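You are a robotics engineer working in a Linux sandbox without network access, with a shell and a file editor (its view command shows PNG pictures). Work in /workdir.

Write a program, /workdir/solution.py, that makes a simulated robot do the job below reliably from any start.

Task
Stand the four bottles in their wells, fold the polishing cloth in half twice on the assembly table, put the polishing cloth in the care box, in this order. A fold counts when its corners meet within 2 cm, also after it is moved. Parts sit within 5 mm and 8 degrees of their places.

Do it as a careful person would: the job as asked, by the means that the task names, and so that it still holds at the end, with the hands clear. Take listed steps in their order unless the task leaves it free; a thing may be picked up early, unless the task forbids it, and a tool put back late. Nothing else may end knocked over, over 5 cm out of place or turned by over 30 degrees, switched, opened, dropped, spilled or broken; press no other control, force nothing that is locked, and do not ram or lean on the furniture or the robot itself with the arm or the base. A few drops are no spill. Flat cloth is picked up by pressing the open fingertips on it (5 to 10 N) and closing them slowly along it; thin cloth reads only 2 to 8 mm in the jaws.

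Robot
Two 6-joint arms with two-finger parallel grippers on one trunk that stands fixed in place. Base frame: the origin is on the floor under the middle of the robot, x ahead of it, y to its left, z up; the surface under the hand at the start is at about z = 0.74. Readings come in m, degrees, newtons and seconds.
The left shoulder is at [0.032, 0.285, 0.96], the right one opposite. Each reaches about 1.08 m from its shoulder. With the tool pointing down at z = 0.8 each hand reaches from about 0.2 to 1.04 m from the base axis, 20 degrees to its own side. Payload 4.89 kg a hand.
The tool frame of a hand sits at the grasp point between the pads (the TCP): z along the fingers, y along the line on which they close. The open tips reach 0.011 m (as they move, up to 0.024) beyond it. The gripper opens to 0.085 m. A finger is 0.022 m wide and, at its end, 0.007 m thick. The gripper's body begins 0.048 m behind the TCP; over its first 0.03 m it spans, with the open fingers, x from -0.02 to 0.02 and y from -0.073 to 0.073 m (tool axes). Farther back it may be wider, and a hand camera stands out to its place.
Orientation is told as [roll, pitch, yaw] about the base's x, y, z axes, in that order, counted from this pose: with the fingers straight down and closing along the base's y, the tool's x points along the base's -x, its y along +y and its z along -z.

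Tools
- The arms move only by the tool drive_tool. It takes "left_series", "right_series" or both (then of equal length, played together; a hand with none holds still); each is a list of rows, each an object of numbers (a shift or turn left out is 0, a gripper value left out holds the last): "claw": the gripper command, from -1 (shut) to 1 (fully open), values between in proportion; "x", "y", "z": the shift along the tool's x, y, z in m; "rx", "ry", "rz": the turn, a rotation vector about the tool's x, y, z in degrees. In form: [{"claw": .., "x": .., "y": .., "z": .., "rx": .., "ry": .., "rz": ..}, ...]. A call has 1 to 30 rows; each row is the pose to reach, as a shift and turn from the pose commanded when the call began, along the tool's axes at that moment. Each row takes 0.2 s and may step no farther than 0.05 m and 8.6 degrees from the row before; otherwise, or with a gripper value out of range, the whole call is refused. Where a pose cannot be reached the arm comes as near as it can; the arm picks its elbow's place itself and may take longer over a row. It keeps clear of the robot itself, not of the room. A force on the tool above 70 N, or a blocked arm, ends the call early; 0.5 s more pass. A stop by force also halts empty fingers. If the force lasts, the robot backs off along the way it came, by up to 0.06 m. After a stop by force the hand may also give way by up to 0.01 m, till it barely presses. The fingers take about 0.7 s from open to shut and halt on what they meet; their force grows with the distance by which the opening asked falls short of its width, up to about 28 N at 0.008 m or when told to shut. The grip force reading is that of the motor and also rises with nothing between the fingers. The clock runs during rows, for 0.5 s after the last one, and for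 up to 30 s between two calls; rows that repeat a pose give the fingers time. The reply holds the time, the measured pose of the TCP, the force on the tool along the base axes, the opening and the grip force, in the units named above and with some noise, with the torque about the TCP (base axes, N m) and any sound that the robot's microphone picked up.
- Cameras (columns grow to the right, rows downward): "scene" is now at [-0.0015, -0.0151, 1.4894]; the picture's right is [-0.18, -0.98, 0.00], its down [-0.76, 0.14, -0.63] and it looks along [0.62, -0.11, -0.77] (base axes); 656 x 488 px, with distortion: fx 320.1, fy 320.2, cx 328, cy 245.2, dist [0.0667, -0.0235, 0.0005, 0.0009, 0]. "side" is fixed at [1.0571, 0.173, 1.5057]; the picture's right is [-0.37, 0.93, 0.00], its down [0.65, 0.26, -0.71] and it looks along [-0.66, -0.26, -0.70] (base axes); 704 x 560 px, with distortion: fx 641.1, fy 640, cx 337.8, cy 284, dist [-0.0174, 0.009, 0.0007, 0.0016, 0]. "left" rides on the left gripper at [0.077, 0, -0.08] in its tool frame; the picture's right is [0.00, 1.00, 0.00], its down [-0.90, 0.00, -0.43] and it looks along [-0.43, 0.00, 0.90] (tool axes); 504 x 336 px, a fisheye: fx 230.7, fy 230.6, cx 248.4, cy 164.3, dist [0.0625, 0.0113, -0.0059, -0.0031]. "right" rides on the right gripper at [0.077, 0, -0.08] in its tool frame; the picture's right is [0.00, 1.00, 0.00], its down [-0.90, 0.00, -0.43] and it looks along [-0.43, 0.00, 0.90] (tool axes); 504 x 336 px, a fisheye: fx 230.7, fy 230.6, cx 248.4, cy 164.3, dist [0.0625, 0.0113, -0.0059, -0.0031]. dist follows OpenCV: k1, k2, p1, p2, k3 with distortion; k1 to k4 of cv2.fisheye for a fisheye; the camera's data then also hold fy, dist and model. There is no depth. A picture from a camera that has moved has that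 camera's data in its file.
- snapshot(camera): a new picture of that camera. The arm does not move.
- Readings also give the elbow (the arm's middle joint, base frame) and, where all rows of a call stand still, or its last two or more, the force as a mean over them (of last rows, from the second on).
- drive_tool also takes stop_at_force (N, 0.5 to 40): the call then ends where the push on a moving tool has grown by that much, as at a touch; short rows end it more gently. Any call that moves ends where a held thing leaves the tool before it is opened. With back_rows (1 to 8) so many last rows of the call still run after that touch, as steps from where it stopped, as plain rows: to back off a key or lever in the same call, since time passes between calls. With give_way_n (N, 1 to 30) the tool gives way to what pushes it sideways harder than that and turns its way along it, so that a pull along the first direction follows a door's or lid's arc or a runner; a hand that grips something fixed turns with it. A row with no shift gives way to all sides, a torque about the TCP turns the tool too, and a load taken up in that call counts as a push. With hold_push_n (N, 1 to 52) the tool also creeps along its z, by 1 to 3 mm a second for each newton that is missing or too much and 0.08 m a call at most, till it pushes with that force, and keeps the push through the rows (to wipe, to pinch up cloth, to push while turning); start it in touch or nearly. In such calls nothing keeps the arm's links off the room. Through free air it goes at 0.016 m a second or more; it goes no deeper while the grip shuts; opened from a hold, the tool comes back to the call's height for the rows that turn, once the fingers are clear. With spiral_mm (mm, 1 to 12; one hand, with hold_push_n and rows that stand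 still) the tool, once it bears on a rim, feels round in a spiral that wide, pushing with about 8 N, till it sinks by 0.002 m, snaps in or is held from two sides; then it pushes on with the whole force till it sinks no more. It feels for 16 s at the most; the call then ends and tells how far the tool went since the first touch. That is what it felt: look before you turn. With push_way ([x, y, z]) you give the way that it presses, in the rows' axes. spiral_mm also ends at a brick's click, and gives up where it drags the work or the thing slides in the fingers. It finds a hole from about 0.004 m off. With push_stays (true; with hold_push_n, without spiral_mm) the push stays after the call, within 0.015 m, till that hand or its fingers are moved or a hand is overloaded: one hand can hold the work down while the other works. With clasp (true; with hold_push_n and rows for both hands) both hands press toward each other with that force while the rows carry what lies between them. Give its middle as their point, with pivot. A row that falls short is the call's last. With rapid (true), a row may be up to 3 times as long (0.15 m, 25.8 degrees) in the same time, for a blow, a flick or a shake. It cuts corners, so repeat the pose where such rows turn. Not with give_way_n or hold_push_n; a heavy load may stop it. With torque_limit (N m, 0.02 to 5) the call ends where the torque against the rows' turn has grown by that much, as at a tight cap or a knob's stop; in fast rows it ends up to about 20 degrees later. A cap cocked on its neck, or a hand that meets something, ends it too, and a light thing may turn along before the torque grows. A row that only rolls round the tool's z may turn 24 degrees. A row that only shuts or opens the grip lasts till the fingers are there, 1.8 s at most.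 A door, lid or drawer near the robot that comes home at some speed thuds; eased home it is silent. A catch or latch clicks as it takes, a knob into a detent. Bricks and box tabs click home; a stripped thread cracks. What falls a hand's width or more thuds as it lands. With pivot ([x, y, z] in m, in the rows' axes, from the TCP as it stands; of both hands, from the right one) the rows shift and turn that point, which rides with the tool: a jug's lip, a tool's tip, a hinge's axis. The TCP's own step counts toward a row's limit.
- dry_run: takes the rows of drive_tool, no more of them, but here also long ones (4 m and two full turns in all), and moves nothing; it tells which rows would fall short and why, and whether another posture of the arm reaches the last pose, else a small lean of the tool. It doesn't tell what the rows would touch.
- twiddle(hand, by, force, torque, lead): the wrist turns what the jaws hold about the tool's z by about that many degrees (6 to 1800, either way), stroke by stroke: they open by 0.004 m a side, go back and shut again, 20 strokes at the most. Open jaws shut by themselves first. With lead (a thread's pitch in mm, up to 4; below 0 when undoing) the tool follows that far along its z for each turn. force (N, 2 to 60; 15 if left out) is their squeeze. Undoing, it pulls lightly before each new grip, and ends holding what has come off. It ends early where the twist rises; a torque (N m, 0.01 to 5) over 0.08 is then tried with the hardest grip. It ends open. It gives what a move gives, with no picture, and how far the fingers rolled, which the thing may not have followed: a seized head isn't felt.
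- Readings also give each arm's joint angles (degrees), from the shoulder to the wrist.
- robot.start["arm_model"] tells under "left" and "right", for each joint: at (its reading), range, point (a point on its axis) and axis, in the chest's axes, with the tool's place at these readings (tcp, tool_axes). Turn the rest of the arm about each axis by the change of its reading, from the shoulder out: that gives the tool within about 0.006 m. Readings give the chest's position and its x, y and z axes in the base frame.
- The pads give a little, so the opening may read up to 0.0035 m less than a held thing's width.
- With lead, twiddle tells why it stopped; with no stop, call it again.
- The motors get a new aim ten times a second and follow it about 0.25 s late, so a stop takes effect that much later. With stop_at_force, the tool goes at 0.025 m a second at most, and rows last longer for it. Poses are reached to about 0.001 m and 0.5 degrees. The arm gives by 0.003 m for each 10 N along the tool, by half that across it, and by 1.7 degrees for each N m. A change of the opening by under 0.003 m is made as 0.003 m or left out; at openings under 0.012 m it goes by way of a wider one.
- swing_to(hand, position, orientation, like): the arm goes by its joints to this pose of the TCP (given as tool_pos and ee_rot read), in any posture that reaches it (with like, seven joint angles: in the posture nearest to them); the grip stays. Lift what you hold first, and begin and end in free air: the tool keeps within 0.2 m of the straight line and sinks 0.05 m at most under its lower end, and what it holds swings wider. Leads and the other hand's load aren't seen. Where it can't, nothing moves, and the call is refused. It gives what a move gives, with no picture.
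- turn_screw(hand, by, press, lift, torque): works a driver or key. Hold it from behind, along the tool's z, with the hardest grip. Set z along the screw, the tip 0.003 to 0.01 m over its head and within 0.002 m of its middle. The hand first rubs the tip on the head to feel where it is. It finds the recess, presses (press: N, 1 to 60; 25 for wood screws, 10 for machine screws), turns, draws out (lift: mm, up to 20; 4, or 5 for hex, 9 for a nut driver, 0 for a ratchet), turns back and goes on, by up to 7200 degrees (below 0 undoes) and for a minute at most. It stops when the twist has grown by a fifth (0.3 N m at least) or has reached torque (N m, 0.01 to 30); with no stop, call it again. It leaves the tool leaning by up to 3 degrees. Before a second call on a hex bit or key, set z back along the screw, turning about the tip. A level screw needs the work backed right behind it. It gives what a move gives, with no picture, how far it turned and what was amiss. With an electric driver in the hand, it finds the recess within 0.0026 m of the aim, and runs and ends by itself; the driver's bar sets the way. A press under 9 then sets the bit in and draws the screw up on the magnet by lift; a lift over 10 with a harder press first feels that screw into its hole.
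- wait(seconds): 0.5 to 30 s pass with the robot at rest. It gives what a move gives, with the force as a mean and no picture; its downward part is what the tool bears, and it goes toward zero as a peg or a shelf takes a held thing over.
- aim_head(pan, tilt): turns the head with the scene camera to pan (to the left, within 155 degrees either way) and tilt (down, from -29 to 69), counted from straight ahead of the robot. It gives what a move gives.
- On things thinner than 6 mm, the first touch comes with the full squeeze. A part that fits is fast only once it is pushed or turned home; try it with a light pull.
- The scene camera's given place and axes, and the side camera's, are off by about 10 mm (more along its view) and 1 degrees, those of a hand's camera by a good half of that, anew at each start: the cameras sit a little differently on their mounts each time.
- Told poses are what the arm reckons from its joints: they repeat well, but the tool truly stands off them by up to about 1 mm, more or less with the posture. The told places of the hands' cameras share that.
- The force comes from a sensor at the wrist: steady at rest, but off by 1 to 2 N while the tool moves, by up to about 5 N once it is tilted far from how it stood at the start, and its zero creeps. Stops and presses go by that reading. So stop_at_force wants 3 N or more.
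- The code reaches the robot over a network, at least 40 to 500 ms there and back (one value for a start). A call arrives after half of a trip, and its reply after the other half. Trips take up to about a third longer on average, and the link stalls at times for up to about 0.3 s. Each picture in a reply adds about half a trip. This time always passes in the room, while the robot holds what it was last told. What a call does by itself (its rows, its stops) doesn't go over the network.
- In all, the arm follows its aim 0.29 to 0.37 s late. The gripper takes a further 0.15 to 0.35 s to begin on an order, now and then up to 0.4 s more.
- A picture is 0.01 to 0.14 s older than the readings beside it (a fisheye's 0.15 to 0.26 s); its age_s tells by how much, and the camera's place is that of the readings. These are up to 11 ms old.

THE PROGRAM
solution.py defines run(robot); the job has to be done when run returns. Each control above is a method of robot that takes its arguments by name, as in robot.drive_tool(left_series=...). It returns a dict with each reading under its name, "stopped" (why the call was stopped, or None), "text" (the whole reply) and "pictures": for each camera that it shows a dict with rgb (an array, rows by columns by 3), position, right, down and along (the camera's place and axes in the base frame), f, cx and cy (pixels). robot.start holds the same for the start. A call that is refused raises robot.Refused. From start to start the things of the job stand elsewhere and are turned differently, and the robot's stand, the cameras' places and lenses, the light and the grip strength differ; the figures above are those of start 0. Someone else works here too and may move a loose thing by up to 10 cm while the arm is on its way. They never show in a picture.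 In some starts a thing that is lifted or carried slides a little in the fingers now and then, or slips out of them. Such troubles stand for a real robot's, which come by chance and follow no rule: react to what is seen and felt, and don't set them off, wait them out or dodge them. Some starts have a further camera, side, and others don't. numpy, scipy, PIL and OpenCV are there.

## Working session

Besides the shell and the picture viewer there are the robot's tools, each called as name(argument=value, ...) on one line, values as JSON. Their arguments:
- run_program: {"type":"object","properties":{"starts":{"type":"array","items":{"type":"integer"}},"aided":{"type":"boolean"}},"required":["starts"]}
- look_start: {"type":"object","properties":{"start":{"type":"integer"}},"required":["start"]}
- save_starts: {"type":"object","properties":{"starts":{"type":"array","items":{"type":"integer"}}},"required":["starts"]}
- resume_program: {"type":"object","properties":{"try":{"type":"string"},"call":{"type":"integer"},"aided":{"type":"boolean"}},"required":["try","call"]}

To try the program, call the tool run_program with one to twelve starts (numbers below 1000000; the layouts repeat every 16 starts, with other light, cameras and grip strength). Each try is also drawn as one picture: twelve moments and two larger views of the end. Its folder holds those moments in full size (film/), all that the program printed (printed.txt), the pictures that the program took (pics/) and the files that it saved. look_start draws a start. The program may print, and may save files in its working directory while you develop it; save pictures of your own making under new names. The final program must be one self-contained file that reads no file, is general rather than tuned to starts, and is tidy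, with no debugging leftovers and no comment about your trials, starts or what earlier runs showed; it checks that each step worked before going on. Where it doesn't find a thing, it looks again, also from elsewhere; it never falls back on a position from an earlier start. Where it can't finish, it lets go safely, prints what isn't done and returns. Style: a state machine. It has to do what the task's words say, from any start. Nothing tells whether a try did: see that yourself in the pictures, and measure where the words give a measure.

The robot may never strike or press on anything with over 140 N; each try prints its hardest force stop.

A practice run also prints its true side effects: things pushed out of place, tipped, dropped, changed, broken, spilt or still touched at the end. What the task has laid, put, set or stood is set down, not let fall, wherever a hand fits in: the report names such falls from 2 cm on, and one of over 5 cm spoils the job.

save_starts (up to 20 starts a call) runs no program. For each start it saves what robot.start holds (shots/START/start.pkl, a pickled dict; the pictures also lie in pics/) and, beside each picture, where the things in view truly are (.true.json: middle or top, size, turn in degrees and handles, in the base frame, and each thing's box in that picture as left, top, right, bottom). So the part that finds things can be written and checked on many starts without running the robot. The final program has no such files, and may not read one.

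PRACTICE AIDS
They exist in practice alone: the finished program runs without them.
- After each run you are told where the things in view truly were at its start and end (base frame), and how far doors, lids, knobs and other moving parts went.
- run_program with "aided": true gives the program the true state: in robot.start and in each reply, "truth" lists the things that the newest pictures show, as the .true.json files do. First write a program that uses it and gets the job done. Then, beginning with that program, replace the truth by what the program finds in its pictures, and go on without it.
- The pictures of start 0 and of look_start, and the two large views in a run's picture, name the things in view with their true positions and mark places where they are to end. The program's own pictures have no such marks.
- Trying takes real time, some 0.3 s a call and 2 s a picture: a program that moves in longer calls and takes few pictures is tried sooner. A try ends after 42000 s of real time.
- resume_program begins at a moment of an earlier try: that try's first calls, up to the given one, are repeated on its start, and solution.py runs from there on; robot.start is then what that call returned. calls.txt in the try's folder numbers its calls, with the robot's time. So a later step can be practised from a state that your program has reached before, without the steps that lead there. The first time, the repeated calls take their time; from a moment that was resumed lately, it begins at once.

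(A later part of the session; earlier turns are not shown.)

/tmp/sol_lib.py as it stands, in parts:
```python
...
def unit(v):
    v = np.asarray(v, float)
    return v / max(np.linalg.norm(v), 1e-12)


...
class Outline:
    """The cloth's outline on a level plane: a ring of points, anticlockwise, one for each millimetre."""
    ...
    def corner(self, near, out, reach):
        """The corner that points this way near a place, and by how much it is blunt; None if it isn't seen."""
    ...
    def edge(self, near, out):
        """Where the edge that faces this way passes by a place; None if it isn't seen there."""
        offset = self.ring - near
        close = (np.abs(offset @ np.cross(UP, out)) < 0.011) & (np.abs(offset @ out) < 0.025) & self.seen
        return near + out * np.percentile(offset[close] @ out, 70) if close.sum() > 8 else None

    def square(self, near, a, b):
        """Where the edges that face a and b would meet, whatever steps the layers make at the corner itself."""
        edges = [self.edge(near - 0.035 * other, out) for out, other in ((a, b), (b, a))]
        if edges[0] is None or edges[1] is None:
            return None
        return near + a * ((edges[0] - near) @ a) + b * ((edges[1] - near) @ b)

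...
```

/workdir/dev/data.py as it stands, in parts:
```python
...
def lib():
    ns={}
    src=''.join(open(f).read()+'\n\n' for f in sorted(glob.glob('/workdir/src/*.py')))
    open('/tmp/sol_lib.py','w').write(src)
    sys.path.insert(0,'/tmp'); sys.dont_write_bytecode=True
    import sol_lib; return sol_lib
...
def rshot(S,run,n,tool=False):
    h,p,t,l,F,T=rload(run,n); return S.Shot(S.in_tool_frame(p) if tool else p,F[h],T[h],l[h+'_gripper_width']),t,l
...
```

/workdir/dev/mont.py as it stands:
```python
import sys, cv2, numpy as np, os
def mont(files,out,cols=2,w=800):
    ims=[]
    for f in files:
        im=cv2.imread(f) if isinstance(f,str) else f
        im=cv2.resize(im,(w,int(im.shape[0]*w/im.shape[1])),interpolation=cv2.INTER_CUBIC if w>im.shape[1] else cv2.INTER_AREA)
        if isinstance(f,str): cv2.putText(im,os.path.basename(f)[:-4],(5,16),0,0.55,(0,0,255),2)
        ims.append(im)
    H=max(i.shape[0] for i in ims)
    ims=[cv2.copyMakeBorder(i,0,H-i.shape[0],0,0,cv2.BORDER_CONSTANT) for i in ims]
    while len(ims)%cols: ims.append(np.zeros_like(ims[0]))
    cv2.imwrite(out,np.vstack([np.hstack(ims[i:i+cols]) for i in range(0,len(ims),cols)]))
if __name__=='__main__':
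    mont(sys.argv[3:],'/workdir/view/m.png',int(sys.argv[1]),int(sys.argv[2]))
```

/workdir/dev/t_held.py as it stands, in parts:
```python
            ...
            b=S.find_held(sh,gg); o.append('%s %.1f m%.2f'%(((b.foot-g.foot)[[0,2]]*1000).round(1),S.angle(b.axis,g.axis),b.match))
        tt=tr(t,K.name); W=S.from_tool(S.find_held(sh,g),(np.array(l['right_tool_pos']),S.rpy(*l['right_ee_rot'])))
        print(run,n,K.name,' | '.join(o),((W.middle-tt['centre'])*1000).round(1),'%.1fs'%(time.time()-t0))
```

```bash
cd /workdir; cat src/80_job.py src/99_run.py; cat dev/hooks.py dev/nobottles.py dev/h2.py dev/build.sh
```

```text
# ---------------------------------------------------------------- the job

MOST_STEPS, MOST_TROUBLES = 110, 10
PARK = {LEFT: (np.array([0.42, 0.5, 1.05]), rpy()), RIGHT: (np.array([0.45, -0.4, 1.05]), rpy())}
FIRST_LOOKS = [{LEFT: (np.array([x, 0.2, 1.08]), rpy(0, pitch, 0)), RIGHT: (np.array([x, -0.25, 1.08]), rpy(0, pitch, 0))}
               for x, pitch in ((0.6, 20), (0.5, 10), (0.68, 30))]


class Handling:
    """What the states share: the robot, what is known of the room, and ways to look and to get about."""

    def __init__(self, robot):
        self.rig, self.room = Rig(robot), Room()
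        self.kind = self.grasp = self.held = None
        self.cloth_at = self.outline = self.corners = None
        self.folds, self.lower, self.pinching, self.layered, self.stowed = 0, [], [], False, False
        self.overview, self.tries = [], collections.Counter()

    def travel(self, arm, goal, opening=None, pause=0):
        """Take the hand, and a bottle that it holds, over what is in the way to the goal."""
        rig = self.rig
        load = self.held if arm is RIGHT else None
        width = max(rig.width(arm), opening or 0.0)
        way = route(self.room, arm, rig.told[arm], goal, width, load)
        if way is None:
            middle = at(arm.base + 0.62 * unit((goal[0] - arm.base) * [1, 1, 0]), 1.02)
            middle = middle, arm.rolled(middle, -UP, arm.roll(*goal))
            first = route(self.room, arm, rig.told[arm], middle, width, load, gap=0.004)
            second = route(self.room, arm, middle, goal, width, load, gap=0.004)
            if first is None or second is None:
                raise Trouble(f"no free way for the {arm.name} hand")
            way = first + second
        rig.go({arm: [(*pose, None) for pose in way[:-1]] + [(*goal, opening)]}, pause=pause)

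    def glide(self, goals, opening=None):
        """Take empty hands high over the table to their goals, and let them come to rest."""
        rig = self.rig
        rig.go({arm: [(at(position, max(position[2], CRUISE)), frame, width)
                      for (position, frame), width in ((rig.told[arm], None), (goal, opening))] + [goal]
                for arm, goal in goals.items()}, pause=1)

    def look(self, arm, spot, height, pitch=22.0):
        """A shot from about this height over the spot, or from as near to there as the arm reaches."""
        frame = rpy(0, pitch, 0)
        self.glide({arm: within_reach(arm, at(spot, height) - frame @ CAMERA_AT, frame)}, OPEN)
        return self.rig.shot(arm)

    def find_bottles(self, shots, kinds):
        """Update these bottles from the shots; one that isn't seen is forgotten."""
        room = self.room
        for kind in kinds:
            room.bottles.pop(kind.name, None)
        for kind in kinds:
            bottle = find_bottle(shots, kind, room)
            if bottle is not None:
                room.bottles[kind.name] = bottle

    def look_over_table(self):
        """Look over the table from several places and find the box, the bottles and the cloth."""
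        room = self.room
        side = room.box.point(-0.116, 0.22, 0.0)
        shots = [self.look(RIGHT, side + shift, 1.1) for shift in ([-0.06, 0.04, 0], [0.2, 0.02, 0], [0.1, -0.17, 0])]
        self.locate_box(shots)
        room.map_cloth(shots)
        self.find_bottles(shots, KINDS)
        for shift in ([0.0, 0.3, 0], [0.3, 0.15, 0], [0.0, -0.35, 0], [-0.15, 0.0, 0]):
            missing = [kind for kind in KINDS if kind.name not in room.bottles]
            if missing:
                shots += [self.look(RIGHT, side + shift + offset, 1.08) for offset in ([0, 0, 0], [0.08, -0.08, 0])]
                self.find_bottles(shots[-3:], missing)
        room.map_table(shots + self.overview[1:])
        room.map_cloth(shots)

    def locate_box(self, shots):
        """Fit the box by its empty wells or, if they are not where they were, search for it anew."""
        room = self.room
        empty = [kind for kind in KINDS if not self.placed(kind)]
        bottles = [room.bottles[kind.name] for kind in KINDS if kind not in empty]
        box, share = refine_box(shots, room.box, empty, bottles) if empty else (room.box, 0.0)
        if share < 0.6:
            box = find_box(shots, bottles)
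            if box is None:
                raise Trouble("the care box is not seen")
            if empty:
                box = refine_box(shots, box, empty, bottles)[0]
            elif np.linalg.norm(box.origin - room.box.origin) < 0.012:
                box = room.box
        if not any(room.bottles):
            room.board = box
        room.box = box

    def placed(self, kind):
        return kind.name in self.room.bottles and self.room.box.holds(self.room.bottles[kind.name])

    def bottles_stand(self, shot):
        """Whether each bottle stands in its well, by the shot or, where that leaves a doubt, by a wider look."""
        room = self.room
        if not all(rate_bottle([Evidence(shot, kind, room.others(kind))], Bottle(kind, room.box.well(kind), UP)).match > 0.3
                   for kind in KINDS):
            self.look_over_table()
        return all(map(self.placed, KINDS))

    def check_hold(self):
        """See that the bottle is in the fingers and, if it has slid there, how it now sits."""
        rig, held = self.rig, self.held
        if abs(rig.width(RIGHT) - 2 * held.kind.radius + 0.001) > 0.0045:
            raise Trouble(f"the {held.kind.name} bottle is not held by its body")
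        found = find_held(rig.shot(RIGHT, in_tool_frame(rig.picture(RIGHT))), held)
        if found.match > 0.6 and (np.linalg.norm(found.foot - held.foot) > 0.008 or angle(found.axis, held.axis) > 5):
            self.held = found

    def let_go(self, opening, retreat):
        """Open the right hand, and leave the bottle where it now is."""
        rig = self.rig
        self.room.bottles[self.kind.name] = from_tool(self.held, rig.pose(RIGHT))
        rig.grip({RIGHT: opening})
        self.held = None
        rig.go({RIGHT: [rig.shifted(RIGHT, shift) for shift in retreat]}, pause=1)


class BottleStates(Handling):

    def calibrate(self):
        """Learn each hand camera's mount error and colour cast, and find the care box."""
        rig, room = self.rig, self.room
        for looks in FIRST_LOOKS:
            rig.go({arm: [(at(rig.told[arm][0], max(1.05, rig.told[arm][0][2])), rig.told[arm][1], OPEN), (*pose, OPEN)]
                    for arm, pose in looks.items()}, pause=2)
            pictures = {arm: rig.picture(arm) for arm in looks}
            for arm, picture in pictures.items():
                if rig.fix.get(arm) is None:
                    rig.fix[arm], rig.tint[arm] = calibrate_mount(picture), wood_tint(picture)
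            if all(fix is not None for fix in rig.fix.values()):
                self.overview = [rig.shot(arm, pictures[arm]) for arm in (RIGHT, LEFT)]
                room.box = room.board = find_box(self.overview)
                if room.box is not None:
                    room.map_table(self.overview)
                    rig.go({LEFT: [PARK[LEFT]]})
                    return self.survey
        raise Trouble("the care box or the robot's own fingers are not seen")

    def survey(self):
        """Find out where everything is."""
        self.look_over_table()
        return self.choose_bottle

    def choose_bottle(self):
        """Pick the bottle that is easiest to take next, standing ones first; after a miss, pick another way."""
        room = self.room
        left = [kind for kind in KINDS if not self.placed(kind)]
        if not left:
            return self.check_result if self.stowed else self.find_cloth
        choices = []
        for kind in left:
            if kind.name in room.bottles:
                ways, misses = grasps(room, room.bottles[kind.name]), max(0, self.tries[kind] - 1)
                for grasp in ways[2 * misses % max(len(ways), 1):][:6]:
                    direct = grasp.slant == 0 or grasp.slant < 90 and upright_place(room, grasp.held, grasp.pose)
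                    merit = grasp.merit + 0.02 * (grasp.slant == 0) + 0.03 * bool(direct) + 0.05 * kind.height
                    choices.append((merit - 0.02 * misses, kind, grasp))
                    if direct:
                        break
        if not choices:
            raise Trouble("no bottle that is left is seen within reach")
        _, self.kind, self.grasp = max(choices, key=lambda choice: choice[0])
        return self.take_bottle

    def take_bottle(self):
        """Look at the bottle from right over it, then grip and lift it."""
        rig, room, kind, grasp = self.rig, self.room, self.kind, self.grasp
        self.tries[kind] += 1
        bottle = room.bottles[kind.name]
        top = bottle.place(np.vstack([kind.body, kind.cap]))[:, 2].max()
        hover = at(grasp.pose[0], top + 0.05), grasp.pose[1]
        self.travel(RIGHT, hover, grasp.width, pause=3)
        shot = rig.shot(RIGHT)
        seen = settle_bottle([Evidence(shot, kind, room.others(kind))], bottle) if not 8 < bottle.tilt < 82 \
            else rate_bottle([Evidence(shot, kind, room.others(kind))], bottle)
        if seen.match < 0.5 or np.linalg.norm(seen.middle - bottle.middle) > 0.012 or self.others_moved(shot):
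            return self.survey
        room.bottles[kind.name] = seen
        frame = turn_onto(bottle.axis, seen.axis) @ grasp.pose[1]
        position = pose_for(grasp.held, frame, seen.foot)[0]
        rig.go({RIGHT: [(at(position, top + 0.035), frame)]})
        if rig.move({RIGHT: [(position, frame)]}, step=0.02, stop_at_force=5):
            raise Trouble(f"the hand met something at the {kind.name} bottle")
        rig.grip({RIGHT: 0.0})
        self.held, grasp.pose = grasp.held, (position, frame)
        rig.go({RIGHT: [rig.shifted(RIGHT, 0.035 * UP)]}, step=0.02, pause=1)
        self.check_hold()
        return self.insert_bottle if grasp.slant == 0 else self.set_bottle_down

    def others_moved(self, shot):
        """Whether a loose bottle that should show clearly in the shot is no longer there."""
        for other in self.room.others(self.kind):
            if not self.placed(other.kind) and np.linalg.norm(other.middle - shot.lens.place) < 0.3:
                evidence = Evidence(shot, other.kind, self.room.others(other.kind))
                shows = sample(evidence.known, shot.lens.project(other.place(other.kind.body))).mean()
                if shows > 0.8 and fit_bottle([evidence], other, np.eye(3)[:2], []).match < 0.2:
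                    return True
        return False

    def set_bottle_down(self):
        """Stand the held bottle on a free spot or, failing that, lay it where it can be taken better."""
        rig, room = self.rig, self.room
        goal = upright_place(room, self.held, rig.told[RIGHT]) if self.grasp.slant < 90 else None
        upright = goal is not None
        goal = goal or lying_place(room, self.held, rig.told[RIGHT])
        if goal is None:
            raise Trouble(f"no free place for the {self.kind.name} bottle")
        aim = from_tool(self.held, goal)
        self.travel(RIGHT, (goal[0] + 0.025 * UP, goal[1]), pause=1)
        self.check_hold()
        frame = turn_onto(goal[1] @ self.held.axis, aim.axis) @ goal[1]
        position = pose_for(self.held, frame, aim.foot)[0]
        rig.go({RIGHT: [(position + 0.012 * UP, frame)]}, step=0.02)
        rig.move({RIGHT: [(position - 0.006 * UP, frame)]}, step=0.004, stop_at_force=3)
        back = -0.05 * frame[:, 2]
        self.let_go(OPEN if upright else self.grasp.width, [back, back + 0.05 * UP])
        self.room.bottles[self.kind.name] = aim
        self.tries[self.kind] -= upright
        return self.choose_bottle

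    def insert_bottle(self):
        """Carry the held bottle over its well, look at both, and lower it in."""
        rig, room, kind = self.rig, self.room, self.kind
        frame = well_frame(room, self.held, rig.told[RIGHT])
        if frame is None:
            raise Trouble(f"no room for the hand at the {kind.name} well")
        peek = room.box.well(kind, BLOCK_TOP + 0.075) - 0.03 * frame[:, 0]
        while clearance(room, RIGHT, pose_for(self.held, frame, peek), rig.width(RIGHT), kind, self.held) < 0.012:
            peek = peek + 0.01 * UP
        self.travel(RIGHT, pose_for(self.held, frame, peek), pause=2)
        self.check_hold()
        shot = rig.shot(RIGHT)
        in_view = room.others(kind) + [from_tool(self.held, rig.pose(RIGHT))]
        empty = [k for k in KINDS if not self.placed(k)]
        box, share = refine_box([shot], room.box, empty, in_view)
        if share < 0.55:
            box = find_box([shot], in_view)
            if box is not None:
                box, share = refine_box([shot], box, empty, in_view)
            if share < 0.55:
                raise Trouble(f"the {kind.name} well is not seen")
        shift = box.well(kind) - room.box.well(kind)
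        for other in room.others(kind):
            if self.placed(other.kind):
                room.bottles[other.kind.name] = Bottle(other.kind, box.well(other.kind), UP)
        room.box = box
        if np.linalg.norm(shift) > 0.008:
            return self.insert_bottle
        well = refine_box([shot], box, [kind], in_view, spans=(1.5,))[0].well(kind)
        frame = turn_onto(frame @ self.held.axis, UP) @ frame
        rig.go({RIGHT: [pose_for(self.held, frame, at(well, z)) for z in (peek[2], BLOCK_TOP + 0.009)]}, pause=2)
        rig.trim(RIGHT)
        self.lower_into_well()
        top = BOX_FLOOR + kind.height
        self.let_go(2 * kind.radius + 0.009, [(max(top, BOX_FLOOR + 0.124) + 0.045 - rig.told[RIGHT][0][2]) * UP])
        return self.check_well

    def lower_into_well(self):
        """Go down till the bottle stands on the box's floor; where it meets the rim, feel on which side."""
        rig = self.rig
        idle = rig.force(RIGHT), rig.moment(RIGHT)
        for attempt in range(6):
            foot = from_tool(self.held, rig.pose(RIGHT)).foot
            rig.move({RIGHT: [rig.shifted(RIGHT, (BOX_FLOOR - 0.006 - foot[2]) * UP)]}, step=0.005, stop_at_force=5)
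            foot = from_tool(self.held, rig.pose(RIGHT)).foot
            if foot[2] < BOX_FLOOR + 0.005:
                return
            rig.move({RIGHT: [rig.shifted(RIGHT, -0.0025 * UP)]}, pause=2)
            force, moment = rig.force(RIGHT) - idle[0], rig.moment(RIGHT) - idle[1]
            lever = foot - rig.pose(RIGHT)[0]
            if force[2] > 2 and foot[2] < BLOCK_TOP - 0.012 and np.hypot(*force[:2]) < 0.3 * force[2]:
                return
            if foot[2] > BLOCK_TOP - 0.012 and force[2] > 2:
                away = unit(np.cross(moment - np.cross(lever, force), UP))
                rig.go({RIGHT: [rig.shifted(RIGHT, 0.006 * UP), rig.shifted(RIGHT, 0.006 * UP + 0.002 * away)]})
            else:
                rig.move({RIGHT: [rig.shifted(RIGHT, np.clip(force * [1, 1, 0] * 0.0002, -0.0015, 0.0015))]})
        raise Trouble(f"the {self.kind.name} bottle does not go into its well")

    def check_well(self):
        """See from above that the bottle stands in its well."""
        room, kind = self.room, self.kind
        evidence = [Evidence(self.rig.shot(RIGHT), kind, room.others(kind))]
        room.bottles[kind.name] = rate_bottle(evidence, Bottle(kind, room.box.well(kind), UP))
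        return self.choose_bottle if room.bottles[kind.name].match > 0.35 else self.survey
class Job(ClothStates):
    """The whole state machine. Each state does one step and gives the next state."""

    def recover(self):
        """Free the hands after a step went wrong, and look at things again."""
        self.free_hands()
        if self.room.box is None:
            return self.calibrate
        return self.find_cloth if all(map(self.placed, KINDS)) and not self.stowed else self.survey

    def free_hands(self):
        """Set down what is held, and take both hands up."""
        rig = self.rig
        rig.rest()
        if self.held is not None and rig.width(RIGHT) > 0.015:
            self.put_bottle_back()
        self.held = None
        if self.pinching:
            self.put_cloth_down()
        for arm in SIDES:
            position, frame = rig.told[arm]
            if position[2] < CRUISE:
                rig.move({arm: [(position + 0.06 * UP, frame), within_reach(arm, at(position, CRUISE + 0.06), frame)]})

    def put_bottle_back(self):
        """Return the held bottle to where it was taken or, if there is no way there, set it down where it is."""
        rig, (position, frame) = self.rig, self.grasp.pose
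        try:
            rig.go({RIGHT: [rig.shifted(RIGHT, 0.04 * UP)]})
            self.travel(RIGHT, (position + 0.04 * UP, frame))
        except Trouble:
            position, frame = at(rig.told[RIGHT][0], TABLE + 0.025), rig.told[RIGHT][1]
        if rig.width(RIGHT) > 0.015:
            rig.move({RIGHT: [(position - 0.004 * UP, frame)]}, step=0.005, stop_at_force=4)
            rig.grip({RIGHT: self.grasp.width})

    def put_cloth_down(self):
        """Lower the hands that still hold the cloth onto what lies beneath them, and open them."""
        rig, room = self.rig, self.room
        ways = {}
        for arm in self.pinching:
            position, frame = rig.told[arm]
            if rig.width(arm) > 0.0012 and position[2] > TABLE + 0.05:
                if room.box.outside(position) < 0.08 or not room.at(ndimage.minimum_filter(room.table, 33), position):
                    position = at(folding_place(room) + 0.09 * SIDES[arm], max(position[2], CRUISE))
                    rig.move({arm: [(at(rig.told[arm][0], position[2]), frame), (position, frame)]})
                ways[arm] = [(at(position, TABLE + 0.05), frame)]
        if ways:
            rig.move(ways, step=0.02)
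        rig.grip({arm: 0.04 for arm in self.pinching}, lift=0.004)
        self.pinching = []

    def finish(self):
        """Leave the hands empty and clear of the table, and tell what is not done."""
        self.free_hands()
        self.rig.move({arm: [(at(self.rig.told[arm][0], 1.05), self.rig.told[arm][1]), pose] for arm, pose in PARK.items()})
        undone = [f"the {kind.name} bottle is not in its well" for kind in KINDS if not self.placed(kind)]
        if not self.stowed:
            undone += ["the cloth is not folded twice"] * (self.folds < 2) + ["the cloth is not in the care box"]
        print("Not done: " + "; ".join(undone) if undone else "Done.")


def run(robot):
    job = Job(robot)
    state, steps, troubles = job.calibrate, 0, 0
    while state != job.finish and steps < MOST_STEPS and troubles < MOST_TROUBLES:
        steps += 1
        try:
            state = state()
        except (Trouble, robot.Refused, ValueError, cv2.error) as trouble:
            print(f"{state.__name__}: {trouble}")
            state, troubles = job.recover, troubles + 1
    job.finish()


# ======== dev hooks
import pickle, time, traceback
np.set_printoptions(precision=4, suppress=True, linewidth=250)
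_N = [0]; _CALLS = [0]
def _truth(rig, name):
    for t in rig.reply.get('truth', []) or []:
        if t['name'].startswith(name): return t
class _Spy:
    def __init__(s, r): s.r = r; s.start = r.start; s.Refused = r.Refused
    def __getattr__(s, n):
        f = getattr(s.r, n)
        def g(**k):
            _CALLS[0] += 1; return f(**k)
        return g
_init = Rig.__init__
Rig.__init__ = lambda self, robot: _init(self, _Spy(robot))
def _picture(self, arm):
    r = self.robot.snapshot(camera=arm.name); p = r['pictures'][arm.name]; _N[0] += 1
    if r.get('truth') is not None: self.reply['truth'] = r['truth']
    pickle.dump((p, r.get('truth'), {k: v for k, v in self.reply.items() if k not in ('pictures', 'arm_model')}, {a.name: f for a, f in self.fix.items()}, {a.name: f for a, f in self.tint.items()}), open('p%03d_%s.pkl' % (_N[0], arm.name), 'wb'))
    return p
Rig.picture = _picture
def _hands(rig, arms): return ' '.join('%s(%.0f %.0f %.0f)F(%.1f %.1f %.1f)w%.1f' % (a.name[0], *((rig.pose(a)[0] - [0, 0, .74]) * 1000), *rig.force(a), rig.width(a) * 1000) for a in arms)
_play = Rig.play
_VERB = [False]
def _dplay(self, steps, **o):
    s = _play(self, steps, **o)
    if s or o or _VERB[0]: print('      play', o, _hands(self, steps), (s or '')[:70])
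    return s
Rig.play = _dplay
def _cloth(rig):
    t = _truth(rig, 'polishing cloth')
    if not t: return ''
    c = np.array(t['own_corners'])
    return 'CLOTH %s open %.2f top %.3f' % (' '.join('(%.0f %.0f %.0f)' % tuple((p - [0, 0, 0.74]) * 1000) for p in c), t['lies_open'], t['top_z'])
def _rel(job, tag=''):
    t = _truth(job.rig, 'polishing cloth')
    if not t: return
    c = np.array(t['own_corners']) * 1000
    half = max(np.linalg.norm((c[a] - c[b])[:2]) for a in range(4) for b in range(a)) > 120
    pairs = [(a, b) for a in range(4) for b in range(4) if a != b and np.linalg.norm((c[a] - c[b])[:2]) < 120 and (c[a, 2], a) > (c[b, 2], b)]
    low = np.argsort(c[:, 2])
    show = sorted(pairs, key=lambda p: -c[p[0], 1]) if half else [(a, low[0]) for a in low[:0:-1]]
    print('  ==', tag, *['c%d-c%d %s' % (a, b, (c[a] - c[b]).round()) for a, b in show], 'max %.0f' % max([0] + [np.linalg.norm((c[a] - c[b])[:2]) for a, b in pairs]), _cloth(job.rig))
_T0 = time.time()
_FOUND = [None]; _fh = find_held
def find_held(v, g):
    _FOUND[0] = _fh(v, g); return _FOUND[0]
def _wrap(cls, name, state):
    f = getattr(cls, name)
    @functools.wraps(f)
    def g(self, *a, **k):
        if state: print('[%5.0f real, t %5.1f, call %d, pic %d] %s %s' % (time.time() - _T0, self.rig.reply['time_s'], _CALLS[0], _N[0], name, self.kind.name if self.kind and 'bottle' in name else ''), flush=True)
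        _VERB[0] = False
        try: r = f(self, *a, **k)
        finally:
            _VERB[0] = False
            if name == 'lay_down' and self.folds == 2: _rel(self)
            if name == 'fold': _rel(self, 'fold%d' % self.folds)
            if name in ('pinch', 'carry', 'release'): print('    %s call %d pic %d' % (name, _CALLS[0], _N[0]), _hands(self.rig, self.pinching), _cloth(self.rig))
        if name == 'look_over_table':
            print('   box', self.room.box.origin, '%.1f' % self.room.box.yaw, *['| %s %s t%.0f m%.2f' % (n, b.middle, b.tilt, b.match) for n, b in self.room.bottles.items()])
        if name == 'choose_bottle' and r.__name__ == 'take_bottle': print('   ', self.kind.name, 'slant', self.grasp.slant, 'merit %.3f w %.3f' % (self.grasp.merit, self.grasp.width), self.grasp.pose[0], to_rpy(self.grasp.pose[1]).round())
        if name == 'check_hold':
            t = _truth(self.rig, self.kind.name + ' bottle'); b = from_tool(self.held, self.rig.pose(RIGHT)); fd = _FOUND[0]
            print('    hold pic %d' % _N[0], 'found-planned', ((fd.foot - self.grasp.held.foot) * 1000).round(1), '%.1f deg m%.2f' % (angle(fd.axis, self.grasp.held.axis), fd.match), 'ADOPTED' if fd is self.held else '', 'w %.4f' % self.rig.width(RIGHT), ('err', ((b.middle - t['centre']) * 1000).round(1), t['tilt'], round(b.tilt, 1)) if t else '')
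        if name == 'check_well': print('     m%.2f' % self.room.bottles[self.kind.name].match)
        if name == 'lies_in_box': print('    rect', (np.array(cv2.minAreaRect(self.outline.ring[:, :2].astype(np.float32))[1]) * 1000).round(), 'area %.4f outside %.4f' % (self.outline.area, self.room.box.outside(self.outline.ring).max()), r); _rel(self, 'box')
        if name == 'inspect_cloth':
            print('    seen', None if self.corners is None else (' '.join('(%.0f %.0f)' % tuple(p[:2] * 1000) for p in self.corners), (sides_of(self.corners) * 1000).round()), 'area %.4f' % self.outline.area, _cloth(self.rig))
        if name == 'fold': print('    lower', [(c[:2] * 1000).round() for c, _ in self.lower])
        return r
    setattr(cls, name, g)
_HELP = ['check_hold', 'lower_into_well', 'pinch', 'carry', 'release', 'lay_down', 'fold', 'look_at_cloth', 'look_over_table', 'lies_in_box', 'look_into_box']
for _n in {n for c in Job.__mro__ if c not in (object, Handling) for n, v in vars(c).items() if callable(v) and not n.startswith('_') and v.__code__.co_argcount == 1} | set(_HELP):
    _wrap(Job, _n, _n not in _HELP)
MOST_TROUBLES = 3
Job.choose_bottle = lambda self: self.find_cloth
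Job.bottles_stand = lambda self, shot: True


# ======== harness: resume from any run
import glob
def setup(robot, run, table, folds=0):
    job = Job(robot); rig, room = job.rig, job.room
    F, T = pickle.load(open(sorted(glob.glob('/workdir/runs/%s/p0*.pkl' % run))[5], 'rb'))[3:]
    for arm in SIDES: rig.fix[arm], rig.tint[arm] = F[arm.name], T[arm.name]
    rig.rest(); rig.told = {arm: rig.pose(arm) for arm in (LEFT, RIGHT)}
    if _truth(rig, 'polishing cloth') is None: rig.picture(LEFT)
    job.cloth_at = at(_truth(rig, 'polishing cloth')['centre'], 0)
    room.box = room.board = Box((table[0] - 0.074, table[1] - 0.195), 0.0); job.folds = folds
    P = room.grid.points(TABLE); room.table = (abs(P[..., 0] - table[0]) < 0.39) & (abs(P[..., 1] - table[1]) < 0.75)
    room.bottles = {k.name: Bottle(k, room.box.well(k), UP) for k in KINDS}
    return job
def cl(job, tag, arms=None): print('  %-6s' % tag, 'pic %d' % _N[0], _hands(job.rig, arms or job.pinching), _cloth(job.rig)[6:-20])
def pics(job, tag, arms):
    for arm in arms: job.rig.picture(arm)
    cl(job, tag, arms)
def true_corners(job):
    C = np.array(_truth(job.rig, 'polishing cloth')['own_corners']) * [1, 1, 0]; m = C.mean(0)
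    return np.array([C[np.argmax((C - m) @ d)] for d in ([-1, -1, 0], [1, -1, 0], [1, 1, 0], [-1, 1, 0])])
def _claim():
    import os
    for f in sorted(glob.glob('/workdir/dev/queue/*.q')):
        try: os.rename(f, f + '.done')
        except OSError: continue
        s = open(f + '.done').read(); print('QUEUE', os.path.basename(f), time.strftime('%H:%M:%S')); exec(s, globals()); return
    raise SystemExit('no queue')
def run(robot):
    _claim(); PROG(robot); print('END', time.strftime('%H:%M:%S'))
def fold1(robot, run, table, shift=0.0):
    job = setup(robot, run, table); job.corners = true_corners(job); PINCHES[0].inset += shift; job.first_fold(); return job
def steps(job, state, n):
    for _ in range(n): state = state()
    return state
def fold12(robot, run, table, shift=0.0):
    job = fold1(robot, run, table, shift); steps(job, job.inspect_cloth, 2); return job
#!/bin/bash
# usage: build.sh [extra files appended]
cd /workdir; for f in src/*.py; do cat $f; echo; echo; done | python3 -c "import sys; sys.stdout.write(sys.stdin.read().rstrip()+'\n')" > solution.py
for f in "$@"; do cat $f >> solution.py; done
python3 -B -c "import solution"; wc -l solution.py
```

```bash
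cd /workdir; cat dev/data.py; grep -n "stow_cloth\|inspect_cloth\|seen" runs/054_start34/printed.txt | sed -n 1,30p | cut -c1-260
```

```text
import pickle,glob,sys,os,numpy as np,cv2
sys.path.insert(0,'/workdir/dev')
from mont import mont
np.set_printoptions(precision=4,suppress=True,linewidth=220)
def lib():
    ns={}
    src=''.join(open(f).read()+'\n\n' for f in sorted(glob.glob('/workdir/src/*.py')))
    open('/tmp/sol_lib.py','w').write(src)
    sys.path.insert(0,'/tmp'); sys.dont_write_bytecode=True
    import sol_lib; return sol_lib
STARTS=[17,20,21,22,23,26,27,28,29,30,31]
def load(s,n): return pickle.load(open(f'/workdir/runs/013_start{s}/{n}.pkl','rb'))
def tr(t,name,key='centre'):
    for x in t:
        if x['name'].startswith(name) and key in x: return x
def show(ims,cols=2,w=800): mont(ims,'/workdir/view/m.png',cols,w)
def fixes(S):
    f='/tmp/fixes.pkl'
    if not os.path.exists(f): pickle.dump({(s,h):S.calibrate_mount(load(s,'a_'+h)[0]) for s in STARTS+[19] for h in('left','right')},open(f,'wb'))
    return pickle.load(open(f,'rb'))
def shot(S,F,s,n,cache={}):
    h=n.split('_')[1]; p,t,l=load(s,n)
    if (s,h) not in cache: cache[s,h]=S.wood_tint(load(s,'a_'+h)[0])
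    return S.Shot(p,F[s,h],cache[s,h],l[h+'_gripper_width'])
def alltruth(s):
    T={}
    for n in('a_scene','a_left','a_right'):
        for x in load(s,n)[1]: T[x['name']+('_top' if 'top' in x else '')]=x
    return T
def rload(run,n):
    f=glob.glob(f'/workdir/runs/{run}/p{n:03d}_*.pkl')[0]; return (f.split('_')[-1][:-4],)+pickle.load(open(f,'rb'))
def rshot(S,run,n,tool=False):
    h,p,t,l,F,T=rload(run,n); return S.Shot(S.in_tool_frame(p) if tool else p,F[h],T[h],l[h+'_gripper_width']),t,l
def overlay(S,sh,bottles=(),k=3,mask=True):
    im=sh.rgb.astype(np.uint8)[...,::-1].copy()
    if mask: im[sh.known<0.5,0]=np.minimum(im[sh.known<0.5,0].astype(int)+50,255)
    im=cv2.resize(im,None,fx=k,fy=k,interpolation=cv2.INTER_CUBIC)
    for b in bottles:
        P,N=S.contour(b,sh.lens.place)
        for u in (sh.lens.project(b.foot+P)+0.5)*k-0.5: cv2.circle(im,tuple(int(round(v)) for v in u),2,(0,0,255),-1)
    return im
56:[  789 real, t 174.0, call 93, pic 35] inspect_cloth 
57:    seen None area 0.0177 CLOTH (806 222 4) (731 148 2) (662 277 4) (800 91 11) open 0.21 top 0.823
68:[ 1031 real, t 201.6, call 108, pic 39] inspect_cloth 
69:    seen ('(500 -19) (806 -9) (809 310) (498 299)', array([306., 319., 312., 318.])) area 0.0963 CLOTH (497 -23 3) (495 300 3) (807 306 3) (803 -10 4) open 0.97 top 0.749
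83:[ 1373 real, t 228.3, call 128, pic 47] inspect_cloth 
84:    seen ('(512 -18) (662 -5) (662 309) (502 308)', array([151., 314., 160., 327.])) area 0.0513 CLOTH (510 -22 3) (508 299 3) (500 305 10) (501 -6 13) open 0.52 top 0.762
98:[ 1660 real, t 258.7, call 147, pic 53] inspect_cloth 
99:    seen ('(494 139) (658 136) (656 294) (497 289)', array([164., 158., 159., 150.])) area 0.0261 CLOTH (513 278 23) (504 282 3) (497 287 8) (506 285 16) open 0.27 top 0.784
101:[ 1707 real, t 271.4, call 153, pic 56] stow_cloth 
102:[ 1719 real, t 275.7, call 155, pic 57] inspect_cloth 
103:    seen ('(495 138) (658 137) (658 295) (497 289)', array([164., 158., 161., 151.])) area 0.0260 CLOTH (513 278 23) (504 282 3) (497 287 8) (506 285 16) open 0.27 top 0.784
105:[ 1763 real, t 288.3, call 161, pic 60] stow_cloth 
106:[ 1776 real, t 292.5, call 163, pic 61] inspect_cloth 
107:    seen ('(494 140) (658 137) (657 295) (497 290)', array([164., 158., 159., 150.])) area 0.0259 CLOTH (513 278 23) (504 282 3) (497 287 8) (506 285 16) open 0.27 top 0.784
109:[ 1817 real, t 305.0, call 169, pic 64] stow_cloth 
110:[ 1831 real, t 309.3, call 171, pic 65] inspect_cloth 
111:    seen ('(494 139) (658 136) (656 295) (497 290)', array([164., 159., 159., 151.])) area 0.0260 CLOTH (513 278 23) (504 282 3) (497 287 8) (506 285 16) open 0.27 top 0.784
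113:[ 1869 real, t 321.7, call 177, pic 68] stow_cloth 
114:[ 1882 real, t 326.0, call 179, pic 69] inspect_cloth 
115:    seen ('(494 139) (658 137) (655 295) (497 289)', array([164., 158., 158., 150.])) area 0.0260 CLOTH (513 278 23) (504 282 3) (497 287 8) (506 285 16) open 0.27 top 0.784
117:[ 1919 real, t 338.5, call 185, pic 72] stow_cloth 
118:[ 1931 real, t 342.7, call 187, pic 73] inspect_cloth 
119:    seen ('(494 138) (658 137) (655 296) (497 290)', array([164., 159., 159., 151.])) area 0.0260 CLOTH (513 278 23) (504 282 3) (497 287 8) (506 285 16) open 0.27 top 0.784
121:[ 1985 real, t 355.2, call 193, pic 76] stow_cloth 
122:[ 2003 real, t 359.4, call 195, pic 77] inspect_cloth 
123:    seen ('(494 139) (658 137) (656 296) (497 290)', array([164., 159., 159., 150.])) area 0.0260 CLOTH (513 278 23) (504 282 3) (497 287 8) (506 285 16) open 0.27 top 0.784
125:[ 2054 real, t 371.9, call 201, pic 80] stow_cloth 
126:[ 2071 real, t 376.2, call 203, pic 81] inspect_cloth 
127:    seen ('(494 139) (658 137) (655 296) (497 289)', array([164., 159., 159., 150.])) area 0.0260 CLOTH (513 278 23) (504 282 3) (497 287 8) (506 285 16) open 0.27 top 0.784
129:[ 2116 real, t 388.8, call 209, pic 84] stow_cloth 
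```

```bash
cd /workdir; cat > /tmp/t1.py <<'E'
import sys; sys.path.insert(0,'/workdir/dev')
from data import *
S=lib()
sh,t,l=rshot(S,'054_start34',57)
C=np.array([[494,139,0],[658,136,0],[656,294,0],[497,289,0]])/1000
ahead=S.unit(C[1]-C[0]); right=np.cross(ahead,S.UP)
o=S.Outline([sh],S.TABLE+0.010,C[0],0.15)
c,b=o.corner(C[0],S.unit(right-ahead),0.018); print(c,b)
q=o.square(c,right,-ahead); print(q)
for ins in (0.04,0.05,0.06,0.07,0.078): print(ins,o.edge(q+ins*ahead,right))
E
python3 /tmp/t1.py
```

```text
[0.4975 0.1376 0.    ] 0.0010241447206440623
[0.4992 0.1285 0.    ]
0.04 [0.5392 0.1279 0.    ]
0.05 [0.5493 0.1289 0.    ]
0.06 [0.5593 0.1289 0.    ]
0.07 [0.5693 0.1298 0.    ]
0.078 [0.5773 0.1298 0.    ]
```

```bash
cd /workdir; ls runs/054_start34 | head; ls runs/054_start34 | tail -5; diff dev/src_v4/55_cloth.py src/55_cloth.py; grep -n "def find_corner" -A32 dev/src_v4/85_clothjob.py; grep -n "def stow_cloth" -A12 dev/src_v4/85_clothjob.py; sed -n 97,104p runs/054_start34/printed.txt | cut -c1-250
```

```text
calls.txt
film
film.png
p001_left.pkl
p002_right.pkl
p003_right.pkl
p004_right.pkl
p005_right.pkl
p006_right.pkl
p007_right.pkl
p118_right.pkl
p119_right.pkl
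pics
printed.txt
solution.py
174:    def find_corner(self, arm, near, a, b, reach):
175-        """The outline that this hand sees, and in it the corner of the edges that face a and b, or None."""
176-        outline = Outline([self.rig.shot(arm)], TABLE + 0.004 + 0.003 * self.folds, near, 0.15)
177-        corner, blunt = outline.corner(near, unit(a + b), reach)
178-        if blunt > 0.022:
179-            return outline, None
180-        return outline, outline.square(corner, a, b) if self.folds else corner
181-
182-    def pinch_edge(self, ends, out):
183-        """Pinch the edge that faces out, each arm near the corner given to it, with its camera toward that corner.
184-
185-        False if the cloth no longer lies as it did."""
186-        rig, pinch = self.rig, PINCHES[self.folds]
187-        self.glide({arm: (position + 0.045 * UP, frame) for arm, (corner, side) in ends.items()
188-                    for position, frame in [edge_pose(corner - pinch.inset * side, out, side, pinch)]}, pinch.width)
189-        poses = {}
190-        for arm, (corner, side) in ends.items():
191-            outline, corner = self.find_corner(arm, corner, out, side, 0.018)
192-            point = None if corner is None else outline.edge(corner - pinch.inset * side, out)
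193-            if point is None:
194-                return False
195-            poses[arm] = edge_pose(point, out, side, pinch)
196-        for width in self.pinch(poses, 7.0).values():
197-            if not pinch.thickness[0] < width < pinch.thickness[1]:
198-                raise Trouble("the fingers have not all the layers of the cloth's edge")
199-        return True
200-
201-    def lay_down(self, pins, out):
202-        """Set each outer fingertip on its pin's place and keep it there while the other finger lets the flap fall."""
203-        rig, pinch = self.rig, PINCHES[self.folds]
204-        self.carry({arm: [finger_pose(point, out, side, PIN_LEAN, rig.width(arm))] for arm, (point, side) in pins.items()},
205-                   step=0.012)
206-        for _ in range(3):
273:    def stow_cloth(self):
274-        """Pinch the middle of the last crease and draw the cloth, low and flat, over the rim onto the floor of the box."""
275-        rig, box, pinch = self.rig, self.room.box, PINCHES[2]
276-        near_right, far_right, _, _ = self.corners
277-        ahead = unit(far_right - near_right)
278-        right = np.cross(ahead, UP)
279-        if not self.pinch_edge({RIGHT: (near_right, -ahead)}, right):
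280-            return self.inspect_cloth
281-        start, width, (ahead_in_box, left) = rig.told[RIGHT][0], rig.width(RIGHT), box.axes.T[:2]
282-        middle = box.floor + (pinch.inset - CLOTH / 4 + 0.008) * ahead_in_box
283-        self.carry({RIGHT: [finger_pose(at(start + x * right, TABLE + z), -right, -ahead, lean, width)
284-                            for x, z, lean in PEELING]
285-                    + [finger_pose(middle + y * left + z * UP, left, -ahead_in_box, lean, width)
  == fold2 c0-c1 [ 9. -4. 20.] c3-c1 [ 2.  3. 13.] c2-c1 [-7.  5.  5.] max 18 CLOTH (513 278 23) (504 282 3) (497 287 8) (506 285 16) open 0.27 top 0.784
[ 1660 real, t 258.7, call 147, pic 53] inspect_cloth 
    seen ('(494 139) (658 136) (656 294) (497 289)', array([164., 158., 159., 150.])) area 0.0261 CLOTH (513 278 23) (504 282 3) (497 287 8) (506 285 16) open 0.27 top 0.784
[ 1683 real, t 263.5, call 150, pic 55] check_box 
[ 1707 real, t 271.4, call 153, pic 56] stow_cloth 
[ 1719 real, t 275.7, call 155, pic 57] inspect_cloth 
    seen ('(495 138) (658 137) (658 295) (497 289)', array([164., 158., 161., 151.])) area 0.0260 CLOTH (513 278 23) (504 282 3) (497 287 8) (506 285 16) open 0.27 top 0.784
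[ 1738 real, t 280.4, call 158, pic 59] check_box 
```

```bash
cd /workdir; grep -n "def pinch_edge" -A20 runs/054_start34/solution.py; grep -n "def find_corner" -A8 runs/054_start34/solution.py; cat > /tmp/t1.py <<'E'
import sys; sys.path.insert(0,'/workdir/dev')
from data import *
S=lib()
for n in (57,61,65,69):
  sh,t,l=rshot(S,'054_start34',n)
  C=np.array([[494,139,0],[658,136,0],[656,294,0],[497,289,0]])/1000
  ahead=S.unit(C[1]-C[0]); right=np.cross(ahead,S.UP)
  o=S.Outline([sh],S.TABLE+0.010,C[0],0.15)
  c,b=o.corner(C[0],S.unit(right-ahead),0.018); print(n,c,b,l['right_gripper_width'],l['right_tool_pos'])
  q=o.square(c,right,-ahead); print(q)
  for ins in (0.06,0.07,0.078,0.085): print(ins,o.edge(q+ins*ahead,right))
E
python3 /tmp/t1.py
```

```text
1955:    def pinch_edge(self, ends, out):
1956-        """Pinch the edge that faces out, each arm near the corner given to it, with its camera toward that corner.
1957-
1958-        False if the cloth no longer lies as it did."""
1959-        rig, pinch = self.rig, PINCHES[self.folds]
1960-        self.glide({arm: (position + 0.045 * UP, frame) for arm, (corner, side) in ends.items()
1961-                    for position, frame in [edge_pose(corner - pinch.inset * side, out, side, pinch)]}, pinch.width)
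1962-        poses = {}
1963-        for arm, (corner, side) in ends.items():
1964-            outline, corner = self.find_corner(arm, corner, out, side, 0.018)
1965-            point = None if corner is None else outline.edge(corner - pinch.inset * side, out)
1966-            if point is None:
1967-                return False
1968-            poses[arm] = edge_pose(point, out, side, pinch)
1969-        for width in self.pinch(poses, 7.0).values():
1970-            if not pinch.thickness[0] < width < pinch.thickness[1]:
1971-                raise Trouble("the fingers have not all the layers of the cloth's edge")
1972-        return True
1973-
1974-    def lay_down(self, pins, out):
1975-        """Set each outer fingertip on its pin's place and keep it there while the other finger lets the flap fall."""
1947:    def find_corner(self, arm, near, a, b, reach):
1948-        """The outline that this hand sees, and in it the corner of the edges that face a and b, or None."""
1949-        outline = Outline([self.rig.shot(arm)], TABLE + 0.004 + 0.003 * self.folds, near, 0.15)
1950-        corner, blunt = outline.corner(near, unit(a + b), reach)
1951-        if blunt > 0.022:
1952-            return outline, None
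1953-        return outline, outline.square(corner, a, b) if self.folds else corner
1954-
1955-    def pinch_edge(self, ends, out):
57 [0.4975 0.1376 0.    ] 0.0010241447206440623 0.054 [0.5724, 0.1548, 0.8082]
[0.4992 0.1285 0.    ]
0.06 [0.5593 0.1289 0.    ]
0.07 [0.5693 0.1298 0.    ]
0.078 [0.5773 0.1298 0.    ]
0.085 None
61 [0.4974 0.1378 0.    ] 0.0012224060403995946 0.054 [0.5725, 0.1546, 0.8083]
[0.4993 0.1285 0.    ]
0.06 [0.5593 0.129  0.    ]
0.07 [0.5693 0.1299 0.    ]
0.078 [0.5773 0.1299 0.    ]
0.085 None
65 [0.498  0.1369 0.    ] 0.0016933127174011576 0.054 [0.5718, 0.1554, 0.8084]
[0.4993 0.128  0.    ]
0.06 [0.5593 0.1289 0.    ]
0.07 [0.5693 0.1289 0.    ]
0.078 None
0.085 None
69 [0.4972 0.1378 0.    ] 0.0013596562072410666 0.054 [0.5723, 0.1547, 0.8083]
[0.4992 0.1275 0.    ]
0.06 [0.5593 0.1289 0.    ]
0.07 [0.5693 0.1294 0.    ]
0.078 [0.5773 0.1298 0.    ]
0.085 None
```

```bash
cd /workdir; grep -n "seen (" runs/054_start37/printed.txt | head -3 | cut -c1-250; tail -25 runs/062_*/printed.txt | cut -c1-250; grep -n -i "short" runs/060_*/printed.txt | cut -c1-250
```

```text
64:    seen ('(367 -218) (673 -207) (678 109) (364 99)', array([307., 317., 314., 317.])) area 0.0974 CLOTH (363 -221 3) (361 100 3) (675 108 3) (671 -209 3) open 1.00 top 0.748
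128:    seen ('(367 -207) (688 -190) (681 87) (365 113)', array([321., 278., 318., 320.])) area 0.0922 CLOTH (683 -194 10) (677 87 9) (361 112 3) (364 -211 3) open 0.95 top 0.771
131:    seen ('(367 -208) (688 -192) (681 87) (366 113)', array([322., 279., 317., 320.])) area 0.0921 CLOTH (683 -194 10) (677 87 9) (361 112 3) (364 -211 3) open 0.95 top 0.771
QUEUE l1.q 21:59:30
[    6 real, t 180.8, call 1, pic 0] first_fold 
    pinch call 7 pic 2 l(661 62 26)F(-2.4 0.5 14.1)w5.1 r(663 -162 26)F(-1.9 -0.9 11.2)w4.5 CLOTH (375 -222 3) (376 97 3) (672 100 17) (669 -200 10) open 0.95 top 0.765
    carry call 8 pic 2 l(523 65 140)F(0.2 -0.8 0.5)w4.5 r(521 -164 140)F(0.1 1.8 -0.4)w4.0 CLOTH (375 -222 3) (376 97 3) (535 105 134) (533 -201 125) open 0.58 top 0.877
    carry call 11 pic 4 l(397 64 34)F(0.1 -0.6 0.7)w4.0 r(392 -166 33)F(0.1 2.7 -0.4)w4.0 CLOTH (375 -222 3) (376 97 3) (410 102 36) (410 -202 25) open 0.51 top 0.776
  == fold1 c2-c1 [5. 7. 7.] c3-c0 [ 0. 16. 14.] max 16 CLOTH (374 -221 3) (374 98 3) (379 105 10) (374 -205 17) open 0.51 top 0.760
    lower [array([376.,  98.]), array([ 377., -220.])]
[  328 real, t 204.4, call 13, pic 4] inspect_cloth 
    seen ('(377 -217) (533 -206) (538 108) (379 105)', array([156., 314., 158., 323.])) area 0.0504 CLOTH (374 -221 3) (374 98 3) (379 105 10) (374 -205 17) open 0.51 top 0.760
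[  342 real, t 206.6, call 16, pic 6] second_fold 
    pinch call 22 pic 7 l(434 -198 28)F(-1.4 0.2 11.2)w7.2 CLOTH (393 -229 18) (373 81 3) (378 88 10) (381 -210 38) open 0.49 top 0.778
    carry call 23 pic 7 l(436 -66 141)F(0.1 -0.5 0.5)w6.7 CLOTH (384 -90 142) (373 81 3) (378 88 10) (385 -36 141) open 0.32 top 0.888
    carry call 25 pic 8 l(436 54 44)F(0.1 -0.2 1.0)w6.4 CLOTH (388 33 59) (373 81 3) (378 88 10) (379 76 32) open 0.27 top 0.799
  == fold2 c0-c1 [ 4. -2. 20.] c3-c1 [ 2. -2. 12.] c2-c1 [5. 7. 6.] max 9 CLOTH (377 79 23) (373 81 3) (378 88 9) (375 79 15) open 0.27 top 0.779
    lower [array([377.,  91.])]
END 22:09:22
11:      play {} l(322 83 91)F(0.8 1.4 0.1)w30.1 r(328 -181 74)F(-0.1 1.0 -1.1)w30.1 the right hand fell short
29:<run_path>.Trouble: the right hand fell short
```

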